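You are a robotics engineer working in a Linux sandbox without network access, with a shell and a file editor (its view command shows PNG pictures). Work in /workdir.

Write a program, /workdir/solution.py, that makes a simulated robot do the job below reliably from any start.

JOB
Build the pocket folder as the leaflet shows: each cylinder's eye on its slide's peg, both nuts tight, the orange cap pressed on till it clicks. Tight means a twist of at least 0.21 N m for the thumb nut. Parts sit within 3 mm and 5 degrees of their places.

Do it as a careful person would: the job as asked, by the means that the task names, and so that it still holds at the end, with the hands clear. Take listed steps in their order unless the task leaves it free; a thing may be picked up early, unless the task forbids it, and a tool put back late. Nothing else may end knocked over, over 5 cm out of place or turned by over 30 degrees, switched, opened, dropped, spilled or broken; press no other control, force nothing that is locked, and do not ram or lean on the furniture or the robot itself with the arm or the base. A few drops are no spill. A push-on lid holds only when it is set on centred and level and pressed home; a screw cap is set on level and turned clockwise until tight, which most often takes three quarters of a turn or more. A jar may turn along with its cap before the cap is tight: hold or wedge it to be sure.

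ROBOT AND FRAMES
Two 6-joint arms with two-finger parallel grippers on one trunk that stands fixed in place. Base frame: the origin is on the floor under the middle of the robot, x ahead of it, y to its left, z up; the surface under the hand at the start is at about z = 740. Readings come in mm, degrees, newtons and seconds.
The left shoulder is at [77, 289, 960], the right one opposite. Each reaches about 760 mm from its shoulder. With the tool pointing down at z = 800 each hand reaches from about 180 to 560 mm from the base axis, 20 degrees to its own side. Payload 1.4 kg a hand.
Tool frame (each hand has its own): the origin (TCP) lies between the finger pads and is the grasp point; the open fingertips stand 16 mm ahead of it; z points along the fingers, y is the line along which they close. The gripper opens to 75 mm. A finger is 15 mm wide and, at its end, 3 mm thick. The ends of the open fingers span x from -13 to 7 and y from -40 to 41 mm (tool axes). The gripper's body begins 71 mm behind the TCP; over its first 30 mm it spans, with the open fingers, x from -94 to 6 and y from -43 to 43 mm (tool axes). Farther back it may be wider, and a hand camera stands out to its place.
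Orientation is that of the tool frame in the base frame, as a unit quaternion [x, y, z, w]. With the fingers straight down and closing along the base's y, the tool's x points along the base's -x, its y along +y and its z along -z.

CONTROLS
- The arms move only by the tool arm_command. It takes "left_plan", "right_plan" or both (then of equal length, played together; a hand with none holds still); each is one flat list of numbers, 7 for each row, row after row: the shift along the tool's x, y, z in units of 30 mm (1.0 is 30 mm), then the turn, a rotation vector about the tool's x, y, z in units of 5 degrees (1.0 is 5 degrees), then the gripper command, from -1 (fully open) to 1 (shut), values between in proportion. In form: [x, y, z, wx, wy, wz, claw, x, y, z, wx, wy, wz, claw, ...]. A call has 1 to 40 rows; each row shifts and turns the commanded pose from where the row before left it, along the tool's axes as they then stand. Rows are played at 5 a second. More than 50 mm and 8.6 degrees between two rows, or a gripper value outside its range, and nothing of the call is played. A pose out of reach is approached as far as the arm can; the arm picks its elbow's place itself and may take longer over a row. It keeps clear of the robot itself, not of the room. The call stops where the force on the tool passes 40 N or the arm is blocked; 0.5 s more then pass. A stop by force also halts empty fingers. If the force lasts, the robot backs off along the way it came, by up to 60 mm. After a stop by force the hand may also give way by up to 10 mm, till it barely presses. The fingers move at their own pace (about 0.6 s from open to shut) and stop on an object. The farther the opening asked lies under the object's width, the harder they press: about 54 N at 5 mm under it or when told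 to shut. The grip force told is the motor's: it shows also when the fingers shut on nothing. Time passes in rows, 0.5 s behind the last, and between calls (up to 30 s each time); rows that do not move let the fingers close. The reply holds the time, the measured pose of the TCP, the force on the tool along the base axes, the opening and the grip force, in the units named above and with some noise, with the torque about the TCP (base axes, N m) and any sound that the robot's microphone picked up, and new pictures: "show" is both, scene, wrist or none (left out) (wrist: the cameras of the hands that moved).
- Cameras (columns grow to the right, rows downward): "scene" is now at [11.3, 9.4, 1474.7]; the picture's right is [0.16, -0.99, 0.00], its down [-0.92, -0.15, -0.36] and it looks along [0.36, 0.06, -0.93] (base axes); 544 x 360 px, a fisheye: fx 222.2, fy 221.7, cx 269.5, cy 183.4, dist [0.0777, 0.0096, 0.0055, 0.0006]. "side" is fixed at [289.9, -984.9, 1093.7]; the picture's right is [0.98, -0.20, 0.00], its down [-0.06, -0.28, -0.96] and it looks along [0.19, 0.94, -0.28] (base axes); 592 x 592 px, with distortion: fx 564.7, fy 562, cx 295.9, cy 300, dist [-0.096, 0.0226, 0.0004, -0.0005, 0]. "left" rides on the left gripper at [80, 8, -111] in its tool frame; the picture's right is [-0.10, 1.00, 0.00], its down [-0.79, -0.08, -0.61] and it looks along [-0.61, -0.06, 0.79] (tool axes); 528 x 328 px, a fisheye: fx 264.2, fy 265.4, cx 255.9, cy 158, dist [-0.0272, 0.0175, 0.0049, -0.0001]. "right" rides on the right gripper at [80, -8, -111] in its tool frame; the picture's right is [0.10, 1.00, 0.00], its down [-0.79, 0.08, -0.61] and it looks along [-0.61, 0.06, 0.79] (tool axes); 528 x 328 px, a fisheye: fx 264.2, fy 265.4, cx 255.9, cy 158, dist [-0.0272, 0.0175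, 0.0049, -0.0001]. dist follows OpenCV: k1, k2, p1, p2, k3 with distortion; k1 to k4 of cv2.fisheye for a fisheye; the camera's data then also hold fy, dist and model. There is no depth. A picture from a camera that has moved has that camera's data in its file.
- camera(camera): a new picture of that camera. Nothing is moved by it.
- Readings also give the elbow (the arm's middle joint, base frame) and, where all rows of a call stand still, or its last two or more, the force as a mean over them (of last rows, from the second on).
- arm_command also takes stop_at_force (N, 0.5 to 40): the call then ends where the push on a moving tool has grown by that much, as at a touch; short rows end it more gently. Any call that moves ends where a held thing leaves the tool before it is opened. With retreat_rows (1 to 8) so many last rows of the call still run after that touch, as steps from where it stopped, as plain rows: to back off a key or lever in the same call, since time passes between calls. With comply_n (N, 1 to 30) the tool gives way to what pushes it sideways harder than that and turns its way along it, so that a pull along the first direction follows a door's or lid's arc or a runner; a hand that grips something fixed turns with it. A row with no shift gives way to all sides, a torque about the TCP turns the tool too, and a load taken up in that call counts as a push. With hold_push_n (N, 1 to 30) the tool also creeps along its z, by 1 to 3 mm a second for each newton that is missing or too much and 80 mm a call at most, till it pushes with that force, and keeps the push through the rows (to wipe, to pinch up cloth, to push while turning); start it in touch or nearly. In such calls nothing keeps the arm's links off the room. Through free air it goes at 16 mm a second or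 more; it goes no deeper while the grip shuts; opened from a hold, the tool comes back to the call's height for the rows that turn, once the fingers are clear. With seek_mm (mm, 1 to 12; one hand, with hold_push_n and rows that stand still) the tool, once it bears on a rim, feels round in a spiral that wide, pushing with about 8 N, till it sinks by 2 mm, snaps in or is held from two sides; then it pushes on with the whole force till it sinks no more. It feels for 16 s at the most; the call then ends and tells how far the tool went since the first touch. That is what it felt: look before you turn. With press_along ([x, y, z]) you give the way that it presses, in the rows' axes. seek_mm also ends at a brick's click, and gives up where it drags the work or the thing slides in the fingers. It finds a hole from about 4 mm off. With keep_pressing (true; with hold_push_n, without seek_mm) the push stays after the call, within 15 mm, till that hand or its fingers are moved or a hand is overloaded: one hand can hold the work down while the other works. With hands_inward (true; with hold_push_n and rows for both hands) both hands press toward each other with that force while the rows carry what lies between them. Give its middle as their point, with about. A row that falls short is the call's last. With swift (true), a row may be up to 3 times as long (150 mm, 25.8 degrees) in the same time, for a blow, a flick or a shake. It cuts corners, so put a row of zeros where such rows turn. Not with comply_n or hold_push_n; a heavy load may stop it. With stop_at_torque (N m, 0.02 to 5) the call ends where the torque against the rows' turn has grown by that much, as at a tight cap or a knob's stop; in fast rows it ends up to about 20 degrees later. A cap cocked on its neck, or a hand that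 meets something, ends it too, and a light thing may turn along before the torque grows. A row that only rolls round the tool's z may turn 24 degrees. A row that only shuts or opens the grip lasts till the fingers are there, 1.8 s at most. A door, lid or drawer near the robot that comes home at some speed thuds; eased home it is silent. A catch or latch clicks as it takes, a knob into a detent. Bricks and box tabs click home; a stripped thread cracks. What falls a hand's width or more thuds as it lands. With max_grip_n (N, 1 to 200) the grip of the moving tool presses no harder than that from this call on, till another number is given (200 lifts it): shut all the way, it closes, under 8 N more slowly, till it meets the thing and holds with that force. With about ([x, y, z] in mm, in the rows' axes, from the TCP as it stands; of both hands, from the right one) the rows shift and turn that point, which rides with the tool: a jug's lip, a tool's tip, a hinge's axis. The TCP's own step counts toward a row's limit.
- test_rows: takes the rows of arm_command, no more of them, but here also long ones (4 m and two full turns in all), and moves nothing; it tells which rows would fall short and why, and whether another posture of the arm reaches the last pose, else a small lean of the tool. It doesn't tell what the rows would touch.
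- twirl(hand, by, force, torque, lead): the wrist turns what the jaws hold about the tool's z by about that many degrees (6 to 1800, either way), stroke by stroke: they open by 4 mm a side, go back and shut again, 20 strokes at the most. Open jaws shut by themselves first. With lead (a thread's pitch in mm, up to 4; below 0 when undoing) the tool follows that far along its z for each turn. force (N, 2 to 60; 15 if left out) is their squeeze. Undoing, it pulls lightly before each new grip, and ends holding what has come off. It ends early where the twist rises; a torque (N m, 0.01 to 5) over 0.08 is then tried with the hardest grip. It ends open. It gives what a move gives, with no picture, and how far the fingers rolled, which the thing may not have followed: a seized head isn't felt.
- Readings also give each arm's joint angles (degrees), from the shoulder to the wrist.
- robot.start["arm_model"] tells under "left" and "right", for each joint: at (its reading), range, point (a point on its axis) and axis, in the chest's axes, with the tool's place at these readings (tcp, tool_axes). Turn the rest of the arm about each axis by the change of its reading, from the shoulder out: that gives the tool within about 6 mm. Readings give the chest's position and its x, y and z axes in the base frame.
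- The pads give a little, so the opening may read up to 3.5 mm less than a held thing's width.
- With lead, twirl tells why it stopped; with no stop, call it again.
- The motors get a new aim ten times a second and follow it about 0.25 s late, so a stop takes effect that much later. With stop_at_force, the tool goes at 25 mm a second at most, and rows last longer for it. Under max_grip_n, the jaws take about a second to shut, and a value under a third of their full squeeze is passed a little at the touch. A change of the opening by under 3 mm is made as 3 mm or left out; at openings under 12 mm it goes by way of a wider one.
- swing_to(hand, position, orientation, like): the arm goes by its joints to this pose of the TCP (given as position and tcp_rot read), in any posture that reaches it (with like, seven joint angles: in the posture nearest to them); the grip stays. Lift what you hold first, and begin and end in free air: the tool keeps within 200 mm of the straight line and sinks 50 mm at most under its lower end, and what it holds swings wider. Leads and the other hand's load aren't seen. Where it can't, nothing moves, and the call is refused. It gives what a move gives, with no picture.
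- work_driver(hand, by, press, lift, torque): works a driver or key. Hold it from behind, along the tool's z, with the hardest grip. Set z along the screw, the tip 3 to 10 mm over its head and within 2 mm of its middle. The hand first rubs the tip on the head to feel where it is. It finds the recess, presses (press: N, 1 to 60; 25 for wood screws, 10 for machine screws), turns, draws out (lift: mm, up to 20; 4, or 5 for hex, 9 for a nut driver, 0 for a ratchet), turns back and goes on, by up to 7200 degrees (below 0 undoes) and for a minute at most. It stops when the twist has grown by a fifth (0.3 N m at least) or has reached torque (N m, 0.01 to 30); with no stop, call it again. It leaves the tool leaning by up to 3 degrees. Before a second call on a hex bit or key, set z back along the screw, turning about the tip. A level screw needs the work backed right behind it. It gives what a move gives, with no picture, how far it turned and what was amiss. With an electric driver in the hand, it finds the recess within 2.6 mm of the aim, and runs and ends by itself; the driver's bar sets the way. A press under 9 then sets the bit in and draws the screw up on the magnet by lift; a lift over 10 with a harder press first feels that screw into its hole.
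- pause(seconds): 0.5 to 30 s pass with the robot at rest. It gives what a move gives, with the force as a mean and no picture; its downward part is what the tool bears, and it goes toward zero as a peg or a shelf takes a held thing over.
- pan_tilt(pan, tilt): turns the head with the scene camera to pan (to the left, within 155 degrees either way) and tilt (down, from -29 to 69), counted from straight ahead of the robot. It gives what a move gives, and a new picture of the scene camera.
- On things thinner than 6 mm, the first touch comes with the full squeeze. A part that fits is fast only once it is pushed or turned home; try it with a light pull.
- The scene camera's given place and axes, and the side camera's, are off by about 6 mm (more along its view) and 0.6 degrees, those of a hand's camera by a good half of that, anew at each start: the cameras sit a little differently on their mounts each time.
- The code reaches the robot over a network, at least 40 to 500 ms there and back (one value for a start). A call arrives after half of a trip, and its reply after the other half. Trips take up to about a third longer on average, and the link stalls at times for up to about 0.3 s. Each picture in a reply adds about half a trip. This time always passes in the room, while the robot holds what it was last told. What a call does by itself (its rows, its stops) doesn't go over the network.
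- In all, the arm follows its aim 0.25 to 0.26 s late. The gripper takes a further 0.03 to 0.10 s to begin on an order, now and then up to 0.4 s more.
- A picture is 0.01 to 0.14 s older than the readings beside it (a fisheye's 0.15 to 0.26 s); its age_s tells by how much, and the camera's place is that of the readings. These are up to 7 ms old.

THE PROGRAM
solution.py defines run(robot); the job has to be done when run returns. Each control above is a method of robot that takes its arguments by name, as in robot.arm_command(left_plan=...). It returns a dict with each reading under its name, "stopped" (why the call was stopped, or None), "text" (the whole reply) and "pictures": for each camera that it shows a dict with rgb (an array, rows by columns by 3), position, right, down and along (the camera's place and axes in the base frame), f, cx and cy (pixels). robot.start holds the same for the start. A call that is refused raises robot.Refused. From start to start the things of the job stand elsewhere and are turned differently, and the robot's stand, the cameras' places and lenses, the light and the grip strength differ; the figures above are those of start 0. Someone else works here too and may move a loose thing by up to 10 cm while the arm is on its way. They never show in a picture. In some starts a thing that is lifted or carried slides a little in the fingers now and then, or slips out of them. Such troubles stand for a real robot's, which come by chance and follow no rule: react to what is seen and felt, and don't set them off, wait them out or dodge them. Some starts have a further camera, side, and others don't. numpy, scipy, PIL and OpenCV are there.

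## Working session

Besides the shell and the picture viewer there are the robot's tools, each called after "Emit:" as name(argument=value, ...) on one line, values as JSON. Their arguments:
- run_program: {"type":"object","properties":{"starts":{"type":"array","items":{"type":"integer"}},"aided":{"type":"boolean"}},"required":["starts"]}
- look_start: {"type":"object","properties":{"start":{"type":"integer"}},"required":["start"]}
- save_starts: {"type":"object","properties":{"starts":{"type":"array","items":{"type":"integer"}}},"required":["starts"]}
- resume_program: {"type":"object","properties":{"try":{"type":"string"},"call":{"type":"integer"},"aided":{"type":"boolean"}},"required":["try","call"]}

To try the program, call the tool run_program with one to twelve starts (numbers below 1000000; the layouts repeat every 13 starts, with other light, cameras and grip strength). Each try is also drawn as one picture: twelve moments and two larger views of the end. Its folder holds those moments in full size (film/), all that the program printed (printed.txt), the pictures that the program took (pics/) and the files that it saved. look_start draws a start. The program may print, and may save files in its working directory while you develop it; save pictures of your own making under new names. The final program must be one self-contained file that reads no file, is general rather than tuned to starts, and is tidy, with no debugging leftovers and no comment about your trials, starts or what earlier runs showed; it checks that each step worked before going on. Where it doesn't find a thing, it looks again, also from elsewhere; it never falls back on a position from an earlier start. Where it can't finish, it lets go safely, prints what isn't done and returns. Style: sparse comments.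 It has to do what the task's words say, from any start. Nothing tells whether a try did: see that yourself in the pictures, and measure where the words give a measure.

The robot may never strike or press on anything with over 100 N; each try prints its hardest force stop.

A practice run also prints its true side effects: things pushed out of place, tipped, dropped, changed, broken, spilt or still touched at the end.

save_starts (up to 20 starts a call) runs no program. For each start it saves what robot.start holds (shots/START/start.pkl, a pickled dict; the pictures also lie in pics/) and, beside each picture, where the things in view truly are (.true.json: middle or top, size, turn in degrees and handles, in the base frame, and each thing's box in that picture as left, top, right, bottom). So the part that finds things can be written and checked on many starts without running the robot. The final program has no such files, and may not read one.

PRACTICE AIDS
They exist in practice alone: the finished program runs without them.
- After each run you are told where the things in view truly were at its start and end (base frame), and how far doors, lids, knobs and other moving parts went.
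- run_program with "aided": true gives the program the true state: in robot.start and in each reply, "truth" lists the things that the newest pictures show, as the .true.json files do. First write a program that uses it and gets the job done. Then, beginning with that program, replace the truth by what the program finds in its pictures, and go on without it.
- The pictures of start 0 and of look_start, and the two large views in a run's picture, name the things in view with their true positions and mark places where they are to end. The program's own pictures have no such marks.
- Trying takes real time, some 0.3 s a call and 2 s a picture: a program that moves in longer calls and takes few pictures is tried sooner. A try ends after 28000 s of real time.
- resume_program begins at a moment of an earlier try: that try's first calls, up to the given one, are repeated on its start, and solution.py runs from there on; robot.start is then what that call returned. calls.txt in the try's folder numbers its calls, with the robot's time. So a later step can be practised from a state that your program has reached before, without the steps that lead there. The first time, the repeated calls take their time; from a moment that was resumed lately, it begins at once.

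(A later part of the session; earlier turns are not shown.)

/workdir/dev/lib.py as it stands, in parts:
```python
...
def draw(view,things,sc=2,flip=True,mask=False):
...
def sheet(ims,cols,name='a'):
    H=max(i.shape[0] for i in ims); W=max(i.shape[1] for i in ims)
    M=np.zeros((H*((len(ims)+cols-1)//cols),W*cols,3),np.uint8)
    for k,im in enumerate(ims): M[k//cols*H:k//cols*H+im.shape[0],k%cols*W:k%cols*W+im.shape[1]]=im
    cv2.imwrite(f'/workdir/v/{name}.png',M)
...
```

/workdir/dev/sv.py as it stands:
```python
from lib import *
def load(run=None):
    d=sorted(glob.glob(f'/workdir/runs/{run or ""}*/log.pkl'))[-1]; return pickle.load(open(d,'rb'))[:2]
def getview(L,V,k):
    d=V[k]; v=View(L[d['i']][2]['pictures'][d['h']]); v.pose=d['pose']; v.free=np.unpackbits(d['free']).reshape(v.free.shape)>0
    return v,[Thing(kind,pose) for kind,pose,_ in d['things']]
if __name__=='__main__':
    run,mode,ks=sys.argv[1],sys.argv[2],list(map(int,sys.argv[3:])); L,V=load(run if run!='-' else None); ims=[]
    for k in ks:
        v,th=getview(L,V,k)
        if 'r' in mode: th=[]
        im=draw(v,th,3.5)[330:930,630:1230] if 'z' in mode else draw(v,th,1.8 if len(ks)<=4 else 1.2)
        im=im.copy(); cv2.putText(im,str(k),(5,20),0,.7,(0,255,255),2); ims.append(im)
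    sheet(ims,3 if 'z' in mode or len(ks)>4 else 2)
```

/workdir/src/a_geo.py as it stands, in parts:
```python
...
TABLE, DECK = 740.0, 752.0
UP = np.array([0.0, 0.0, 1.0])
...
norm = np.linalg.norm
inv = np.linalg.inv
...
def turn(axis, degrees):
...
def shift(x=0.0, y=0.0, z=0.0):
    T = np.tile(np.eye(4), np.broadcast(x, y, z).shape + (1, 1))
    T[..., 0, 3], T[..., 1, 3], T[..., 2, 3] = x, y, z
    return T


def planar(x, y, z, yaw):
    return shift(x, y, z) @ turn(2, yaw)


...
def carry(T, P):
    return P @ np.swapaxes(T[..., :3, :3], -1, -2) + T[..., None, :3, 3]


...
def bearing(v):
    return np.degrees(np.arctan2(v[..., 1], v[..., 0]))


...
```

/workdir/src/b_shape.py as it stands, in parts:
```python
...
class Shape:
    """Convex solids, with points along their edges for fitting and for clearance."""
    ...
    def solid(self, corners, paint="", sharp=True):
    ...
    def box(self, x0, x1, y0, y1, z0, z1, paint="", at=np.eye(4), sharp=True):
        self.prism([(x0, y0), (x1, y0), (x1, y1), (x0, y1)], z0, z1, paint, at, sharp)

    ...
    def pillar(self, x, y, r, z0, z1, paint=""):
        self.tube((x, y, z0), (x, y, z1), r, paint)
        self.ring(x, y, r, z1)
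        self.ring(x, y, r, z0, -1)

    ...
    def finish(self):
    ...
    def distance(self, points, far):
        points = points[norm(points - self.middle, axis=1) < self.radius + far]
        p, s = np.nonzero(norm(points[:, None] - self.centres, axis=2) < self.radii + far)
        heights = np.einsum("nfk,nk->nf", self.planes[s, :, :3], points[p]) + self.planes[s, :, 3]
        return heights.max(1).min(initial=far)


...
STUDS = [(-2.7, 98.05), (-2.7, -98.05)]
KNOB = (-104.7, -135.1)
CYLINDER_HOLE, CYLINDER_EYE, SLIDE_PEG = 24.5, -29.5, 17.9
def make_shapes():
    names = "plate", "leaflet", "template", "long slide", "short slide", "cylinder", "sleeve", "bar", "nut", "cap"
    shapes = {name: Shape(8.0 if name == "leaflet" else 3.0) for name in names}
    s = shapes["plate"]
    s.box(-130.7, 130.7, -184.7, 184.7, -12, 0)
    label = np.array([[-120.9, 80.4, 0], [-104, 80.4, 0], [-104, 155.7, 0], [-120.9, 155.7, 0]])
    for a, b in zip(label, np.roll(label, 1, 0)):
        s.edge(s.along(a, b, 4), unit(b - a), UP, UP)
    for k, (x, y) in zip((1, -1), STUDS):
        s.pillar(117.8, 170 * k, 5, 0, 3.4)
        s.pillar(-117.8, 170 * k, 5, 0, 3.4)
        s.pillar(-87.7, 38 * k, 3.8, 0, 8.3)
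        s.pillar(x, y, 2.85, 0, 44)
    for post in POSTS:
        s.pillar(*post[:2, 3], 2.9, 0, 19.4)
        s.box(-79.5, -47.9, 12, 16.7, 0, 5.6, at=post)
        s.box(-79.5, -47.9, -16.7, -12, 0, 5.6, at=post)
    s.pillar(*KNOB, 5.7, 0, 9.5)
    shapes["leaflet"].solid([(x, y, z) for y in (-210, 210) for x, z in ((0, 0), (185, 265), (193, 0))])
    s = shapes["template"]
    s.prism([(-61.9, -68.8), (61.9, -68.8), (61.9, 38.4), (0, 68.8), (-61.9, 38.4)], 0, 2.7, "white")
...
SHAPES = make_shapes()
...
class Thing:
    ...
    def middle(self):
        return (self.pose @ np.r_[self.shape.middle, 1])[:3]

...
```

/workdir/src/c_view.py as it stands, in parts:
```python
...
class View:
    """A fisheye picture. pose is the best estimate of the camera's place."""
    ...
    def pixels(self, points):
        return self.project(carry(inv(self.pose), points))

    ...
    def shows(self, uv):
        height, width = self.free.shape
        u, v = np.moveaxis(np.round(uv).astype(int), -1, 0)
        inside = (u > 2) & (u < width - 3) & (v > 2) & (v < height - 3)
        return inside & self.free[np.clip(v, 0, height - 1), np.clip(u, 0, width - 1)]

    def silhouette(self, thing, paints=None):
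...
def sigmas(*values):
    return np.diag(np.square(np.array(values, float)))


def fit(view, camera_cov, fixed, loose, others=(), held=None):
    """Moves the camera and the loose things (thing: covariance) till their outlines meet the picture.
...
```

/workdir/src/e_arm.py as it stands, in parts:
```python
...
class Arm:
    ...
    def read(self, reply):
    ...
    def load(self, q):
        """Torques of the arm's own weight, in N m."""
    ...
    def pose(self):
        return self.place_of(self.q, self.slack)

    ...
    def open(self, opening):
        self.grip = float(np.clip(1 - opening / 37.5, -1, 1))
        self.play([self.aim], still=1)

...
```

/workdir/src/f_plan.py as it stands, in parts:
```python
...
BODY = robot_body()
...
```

View /workdir/v/a.png

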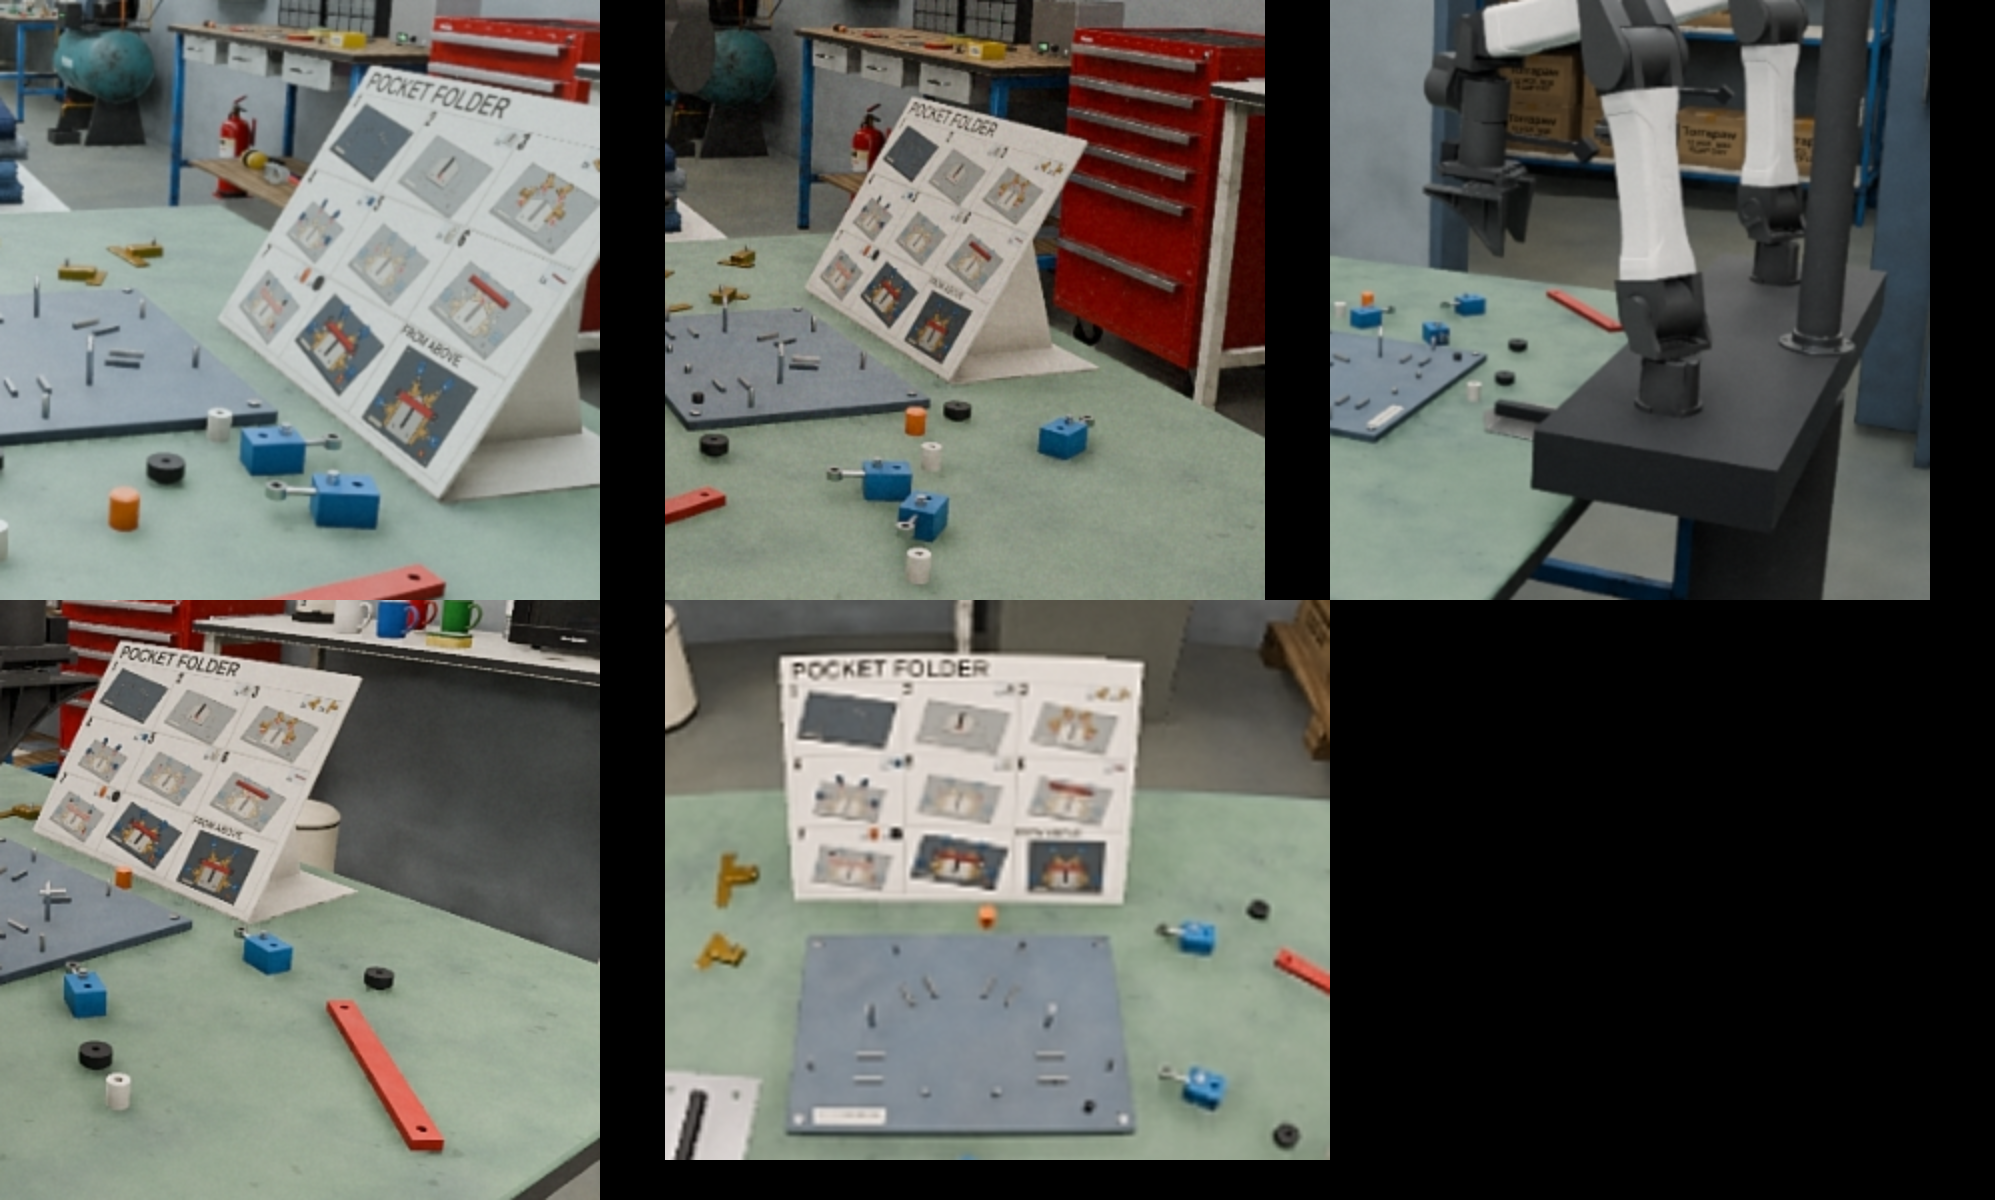

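```bash
cd /workdir && cat > src/d_find.py <<'E'
# ---------------------------------------------------------------- finding things

COUNTS = {"cylinder": 4, "long slide": 2, "short slide": 2, "bar": 1, "cap": 1, "template": 1, "nut": 2, "sleeve": 2}
ROUND = "sleeve", "nut", "cap"
TABLE_TINT = np.array([0.9, 1.0, 0.93], np.float32)


def grown(mask, pixels):
    return cv2.dilate(mask.astype(np.uint8), np.ones((2 * pixels + 1,) * 2)) > 0


def find_plate(view):
    xs, ys = np.arange(200, 900, 4.0), np.arange(-700, 700, 4.0)
    uv = view.pixels(np.stack(np.broadcast_arrays(xs[:, None], ys[None], DECK), -1))
    colours, shown = cv2.remap(view.soft, uv.astype(np.float32), None, cv2.INTER_LINEAR) + 1, view.shows(uv)
    r, g, b = np.moveaxis(colours / np.median(colours[shown], axis=0), -1, 0)
    bluish = shown & (b > 1.1 * g) & (b > 1.06 * r) & (b > 0.5) & (r > 0.35)
    u, v = np.mgrid[-60:61, -60:61] * 4.0
    best = 0.4, None
    for yaw in range(-45, 46, 3):
        a, b = np.abs(carry(turn(2, -yaw), np.stack([u, v, 0 * u], -1))[..., :2]).transpose(2, 0, 1)
        inner, outer = (a < 131) & (b < 185), (a < 151) & (b < 205)
        score = cv2.filter2D(bluish.astype(np.float32), -1, (2.0 * inner - outer) / inner.sum())
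        i, j = np.unravel_index(score.argmax(), score.shape)
        if score[i, j] > best[0]:
            best = score[i, j], Thing("plate", planar(xs[i], ys[j], DECK, yaw))
    if best[1] and fit(view, sigmas(0, 0, 0, 0.5, 0.5, 0.5), [], {best[1]: sigmas(6, 6, 0, 0, 0, 2)})[1][best[1]][0] > 0.55:
        return best[1]


def find_leaflet(view, plate):
    best = 0.4, None
    for x in 170, 230:
        for y in range(-240, 241, 60):
            leaflet = Thing("leaflet", plate.pose @ shift(x, y, TABLE - DECK))
            support = fit(view, sigmas(0, 0, 0, 0.1, 0.1, 0.1), [], {leaflet: sigmas(25, 30, 0, 0, 0, 8)})[1][leaflet][0]
            if support > best[0]:
                best = support, leaflet
    return best[1]


def paint_masks(view, plate, known):
    """The pixels of each paint, and those where a loose part could show."""
    height, width = view.free.shape
    ground = view.ground(np.mgrid[:width, :height].T.astype(float), TABLE)
    x, y = ground[..., 0], np.abs(ground[..., 1])
    free = view.free & (x > 100) & (x < 950) & (y < 800) & (norm(ground - view.pose[:3, 3], axis=2) < 800)
    for thing in known + [BODY]:
        free &= ~grown(view.silhouette(thing), 1)
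    deck = view.silhouette(plate)
    free &= ~grown(view.silhouette(plate, ("",)), 1)
    bare = free & ~deck & (x < 800) & (y < 600)
    if bare.sum() < 3000:
        return {}, free
    colours = cv2.GaussianBlur(view.soft, (0, 0), 0.7) / np.median(view.soft[bare], axis=0) * TABLE_TINT
    r, g, b = np.moveaxis(colours, -1, 0)
    warm, hue = (r - b > 0.16 * r) & (r > 0.93 * g) & (r > 0.3), (g - b) / np.maximum(r - b, 0.01)
    blue = (b - r > 0.3 * b) & (b > 0.3) & (b > g)
    black = (np.maximum(r, b) < 0.58) & ~warm & ~blue
    white = (np.abs(2 * g - r - b) < 0.09 * g) & (np.abs(r - b) < 0.08 * g) & ~black
    masks = {"blue": blue, "brass": warm & (hue > 0.58), "orange": warm & (hue > 0.27) & (hue < 0.58),
             "red": warm & (hue < 0.27), "black": black, "white": white, "grey": black | white}
    return {paint: mask & free for paint, mask in masks.items()}, free


def match(view, thing, paints, blob, free):
    """Slides the thing till its painted silhouette is centred on the blob; returns their overlap."""
    target = view.ground(np.argwhere(blob).mean(0)[::-1], thing.middle[2])
    thing.pose = shift(*target - thing.middle) @ thing.pose
    for _ in range(4):
        mask = view.silhouette(thing, paints)
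        seen = mask & free
        if not seen.any():
            return 0.0
        moments = cv2.moments(seen.view(np.uint8))
        miss = target - view.ground(np.array([moments["m10"], moments["m01"]]) / moments["m00"], target[2])
        if norm(miss) < 1.5:
            break
        thing.pose = shift(*miss) @ thing.pose
    return (seen & blob).sum() / ((seen | blob).sum() + 0.25 * (mask & ~free).sum())


def spot(view, plate, known, kinds):
    """Parts of the given kinds that the picture shows besides the known things."""
    masks, free = paint_masks(view, plate, known)
    found = []
    for paint, group in (("blue", ["cylinder"]), ("brass", ["long slide", "short slide"]), ("red", ["bar"]), ("orange", ["cap"]),
                         ("grey", ["template"]), ("black", ["nut"]), ("white", ["sleeve"])):
        if paint not in masks or not set(group) & set(kinds):
            continue
        paints = ("white", "black") if paint == "grey" else (paint,)
        mask = cv2.morphologyEx((masks[paint] & free).astype(np.uint8), cv2.MORPH_CLOSE, np.ones((3, 3)))
        count, labels, stats, centres = cv2.connectedComponentsWithStats(cv2.morphologyEx(mask, cv2.MORPH_OPEN, np.ones((2, 2))))
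        for k in range(1, count):
            place = view.ground(centres[k], TABLE + 8)
            level = DECK if plate.shape.distance(carry(inv(plate.pose), (place * [1, 1, 0] + UP * (DECK - 5))[None]), 1.0) < 0 else TABLE
            area = stats[k, cv2.CC_STAT_AREA] * (norm(place - view.pose[:3, 3]) / view.focal[0]) ** 2
            if stats[k, cv2.CC_STAT_AREA] < 25 or not 0.12 < area / SHAPES[group[0]].radius ** 2 < 4.5:
                continue
            blob, guesses = labels == k, []
            for kind in group:
                things = [Thing(kind, planar(0, 0, level, yaw)) for yaw in range(0, 1 if kind in ROUND else 180 if kind == "bar" else 360, 10)]
                overlaps = np.array([match(view, t, paints, blob, free) for t in things])
                peaks = (overlaps >= np.roll(overlaps, 1)) & (overlaps >= np.roll(overlaps, -1)) & (overlaps > 0.45)
                guesses += [(overlaps[i], things[i]) for i in np.flatnonzero(peaks)]
            ranked = []
            for _, thing in sorted(guesses, key=lambda guess: -guess[0])[:4]:
                spin = 0 if thing.kind in ROUND else 5
                support, weight = fit(view, np.zeros((6, 6)), [], {thing: sigmas(3, 3, 0, 0, 0, spin)}, known + [plate])[1][thing]
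                seen = view.silhouette(thing, paints)
                overlap = (seen & blob).sum() / ((seen & free | blob).sum() + 0.25 * (seen & ~free).sum())
                thing.score, thing.note = support * overlap, (support, weight, overlap, area / SHAPES[group[0]].radius ** 2)
                ranked.append(thing)
            best = max(ranked, key=lambda t: t.score, default=None)
            if best and best.score > 0.2:
                found.append(best)
                free = free & ~grown(view.silhouette(best), 1)
    return found
E
python3 - <<'E'
import re
p='/workdir/src/b_shape.py'; s=open(p).read()
s=s.replace("s.box(-130.7, 130.7, -184.7, 184.7, -12, 0)","s.box(-130.7, 130.7, -184.7, 184.7, -12, 0, \"deck\")")
s=s.replace("s.pillar(x, y, 2.85, 0, 44)","s.pillar(x, y, 2.85, 0, STUD_TOP)").replace("KNOB = (-104.7, -135.1)","STUD_TOP = 46.0\nKNOB = (-104.7, -135.1)")
open(p,'w').write(s)
E
cd dev && cat > h3.py <<'E'
from lib import *
ims=[]
for s in range(12):
    L,V=pickle.load(open(f'/workdir/runs/013_start{s}/log.pkl','rb'))
    v=View(L[3][2]['pictures']['scene']); t=time.time(); p=find_plate(v); l=find_leaflet(v,p); print(s,p.pose[:2,3],l and (l.pose[:2,3],bearing(l.pose[:3,0])),time.time()-t, fit(v,np.zeros((6,6)),[l],{})[1].values())
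    ims.append(draw(v,[p]+([l] if l else []),2,False)[100:460,340:800])
sheet(ims,4)
E
python3 h3.py
```

```text
0 [559.65 -15.53] (array([ 713.06, -146.6 ]), np.float64(-1.1925265897946822)) 0.3352162837982178 dict_values([(np.float64(0.6366363890622273), np.float64(9.405893668826781))])
1 [498.4  132.59] (array([700.16,  90.07]), np.float64(-1.4711014293301046)) 0.3251829147338867 dict_values([(np.float64(0.6657007904925853), np.float64(9.52999770894945))])
2 [ 496.06 -111.54] (array([648.95, -19.29]), np.float64(1.512876831470237)) 0.329740047454834 dict_values([(np.float64(0.7373630070472491), np.float64(9.908404470371572))])
3 [547.27 -27.67] (array([696.38, -56.21]), np.float64(-8.201704392414495)) 0.3168368339538574 dict_values([(np.float64(0.6751729217098704), np.float64(9.603030520553824))])
4 [548.55  79.32] (array([710.  ,  -5.66]), np.float64(4.931983871875152)) 0.31368160247802734 dict_values([(np.float64(0.7125052755803417), np.float64(9.511883953632859))])
5 [541.24  80.59] (array([677.59,  51.99]), np.float64(-3.302239309498791)) 0.32227349281311035 dict_values([(np.float64(0.656807594328304), np.float64(9.685586622947275))])
6 [557.38 -30.61] (array([726.46,   9.22]), np.float64(3.392209192199031)) 0.32009387016296387 dict_values([(np.float64(0.5819114968795044), np.float64(9.472635116319404))])
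7 [544.69  15.58] (array([706.36,  46.02]), np.float64(-3.0254933204488412)) 0.31941890716552734 dict_values([(np.float64(0.6134017524682907), np.float64(9.531174120451714))])
8 [509.82 -11.18] (array([662.1 , -38.55]), np.float64(1.9214025972878157)) 0.3073387145996094 dict_values([(np.float64(0.69888712008628), np.float64(9.809308367794333))])
9 [491.75 -16.37] (array([653.75, -17.09]), np.float64(-0.5397361219366037)) 0.3009467124938965 dict_values([(np.float64(0.6607470524166583), np.float64(9.876078066500845))])
10 [555.35 -32.17] (array([725.37,  13.64]), np.float64(-0.5271672421578477)) 0.29853034019470215 dict_values([(np.float64(0.6162220279036791), np.float64(9.428465194627552))])
11 [547.97 -74.15] (array([ 684.65, -102.1 ]), np.float64(-4.457602898977029)) 0.30040669441223145 dict_values([(np.float64(0.6579658550173973), np.float64(9.62427395232621))])
```

View /workdir/v/a.png

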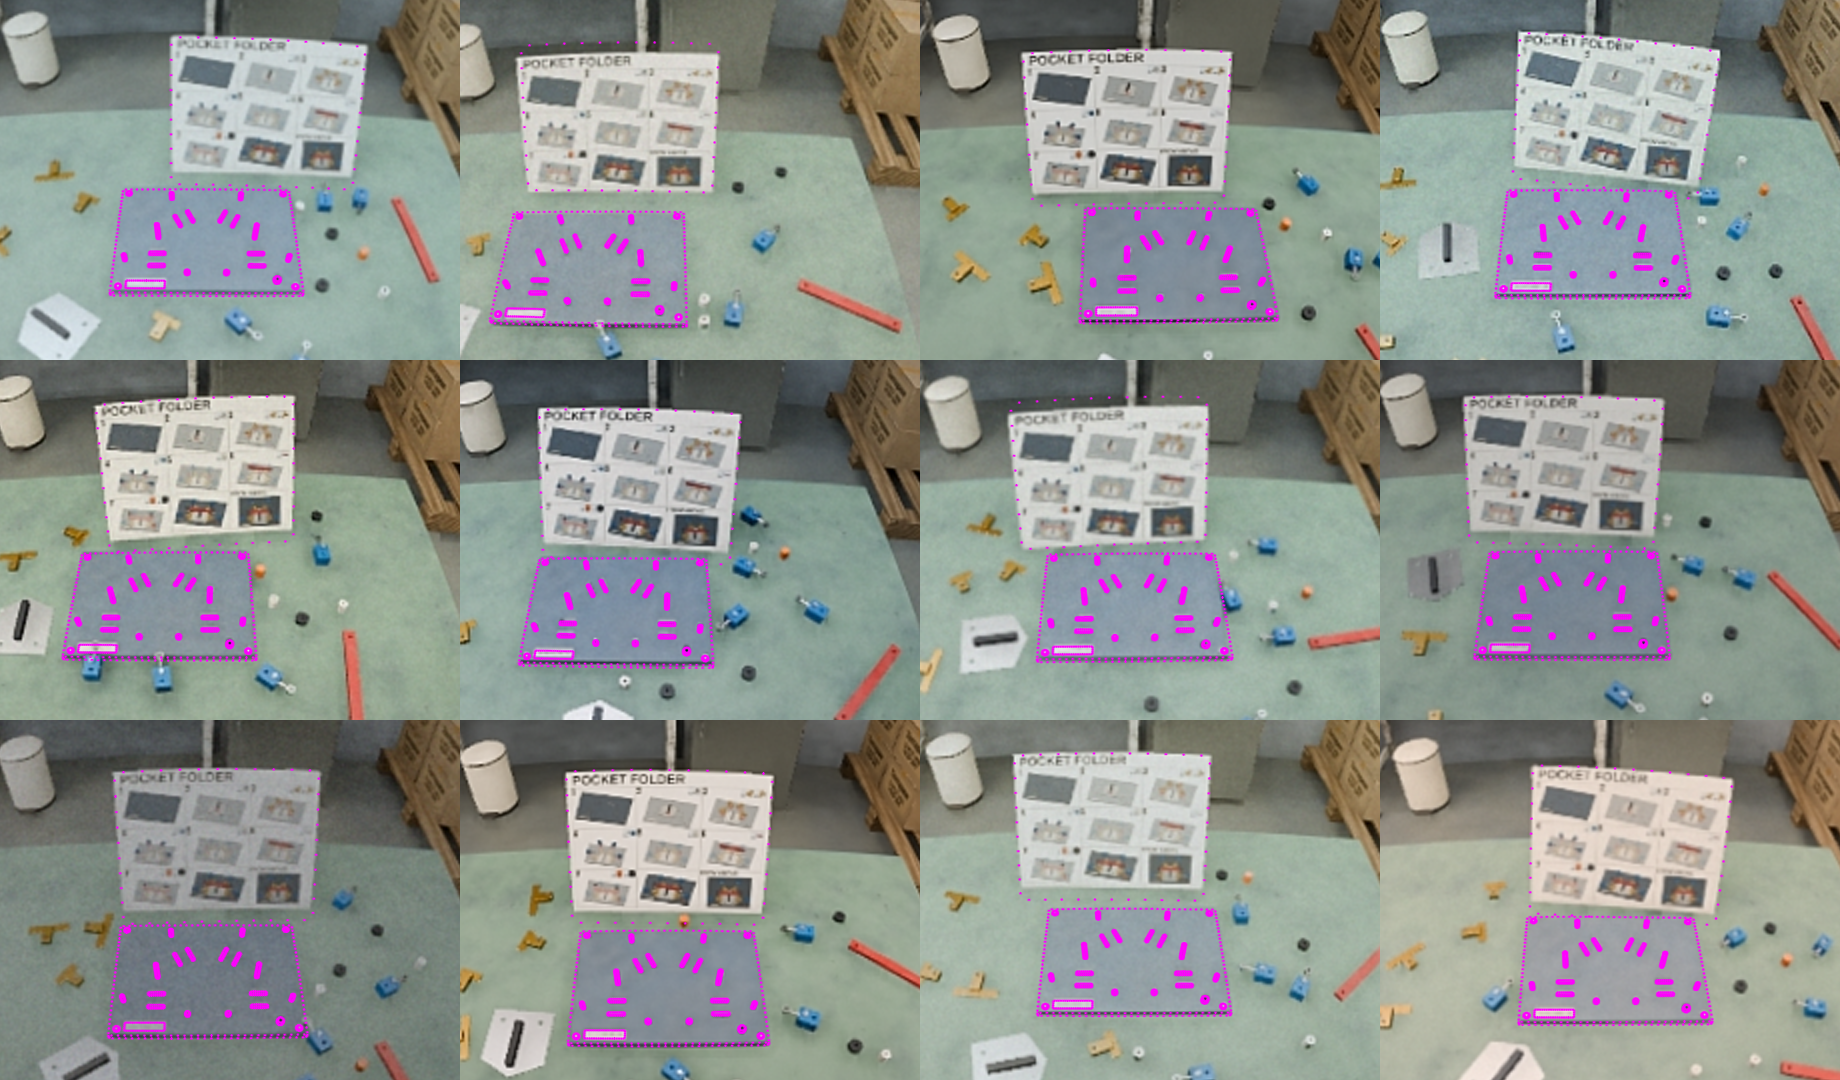

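```bash
cd /workdir/dev && cat > h4.py <<'E'
from sv import *
D=[]
for s in [0,1,2,4,5,6,7,8,9,11]:
    L,V=pickle.load(open(f'/workdir/runs/013_start{s}/log.pkl','rb'))
    v=View(L[3][2]['pictures']['scene']); p=find_plate(v); l=find_leaflet(v,p)
    p0=V[0]['things'][0][1]; l.pose=p0@inv(p.pose)@l.pose; v.pose=p0@inv(p.pose)@v.pose
    D.append((v,[getview(L,V,k)[0] for k in (0,2,4,5,7,9,11,12)],l.pose))
def mk(ang,ln,w=210,z0=0):
    s=Shape(3.); a=np.radians(ang); s.solid([(x,y,z) for y in (-w,w) for x,z in ((0,z0),(ln*np.cos(a),z0+ln*np.sin(a)),(193,0))]); return s.finish()
for ang in 50,52,54,56,58,60,62:
  for w in 208,210,212:
    sh=mk(ang,300,w); tot=0;n=0
    for v,hs,P in D[:5]:
        for h in hs:
            t=Thing('leaflet',P@shift(15),sh); a,b=fit(h,np.zeros((6,6)),[],{t:sigmas(15,8,0,0,0,2)})[1][t]; tot+=a*b;n+=b
    print(ang,w,tot/n)
for ang in 54,56,58,60:
  for ln in 290,295,300,305,310:
    sh=mk(ang,ln); r=[]
    for v,hs,P in D:
        t=Thing('leaflet',P@shift(15),sh); r.append(fit(v,np.zeros((6,6)),[],{t:sigmas(15,8,0,0,0,2)})[1][t][0])
    print(ang,ln,np.mean(r))
E
python3 h4.py
```

```text
50 208 0.6357931121438818
50 210 0.6304893453013959
50 212 0.6334000214199835
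52 208 0.6839384178849052
52 210 0.6714273732816387
52 212 0.6681649560360694
54 208 0.6716769513347178
54 210 0.6796069854093202
54 212 0.6639687544863018
56 208 0.6809816538072914
56 210 0.6863115227131519
56 212 0.6813216390997449
58 208 0.72188745294822
58 210 0.7316748530864801
58 212 0.7238760069416759
60 208 0.7867647661022223
60 210 0.7847914583290923
60 212 0.7808018584561431
62 208 0.7532924284504391
62 210 0.7599703977744648
62 212 0.7807499128062044
54 290 0.6415969816818523
54 295 0.6852753855645684
54 300 0.7001158838043572
54 305 0.781609620473777
54 310 0.7223840583103247
56 290 0.6588478982417215
56 295 0.7024717897480519
56 300 0.7098515977874121
56 305 0.8008222421506617
56 310 0.7139493757288482
58 290 0.688985177793351
58 295 0.7204135023998157
58 300 0.7187020623496236
58 305 0.8172204661093015
58 310 0.7132780525611349
60 290 0.7404020813201333
60 295 0.7884274931954296
60 300 0.7809107929601622
60 305 0.867400040735893
60 310 0.7300444048301153
```

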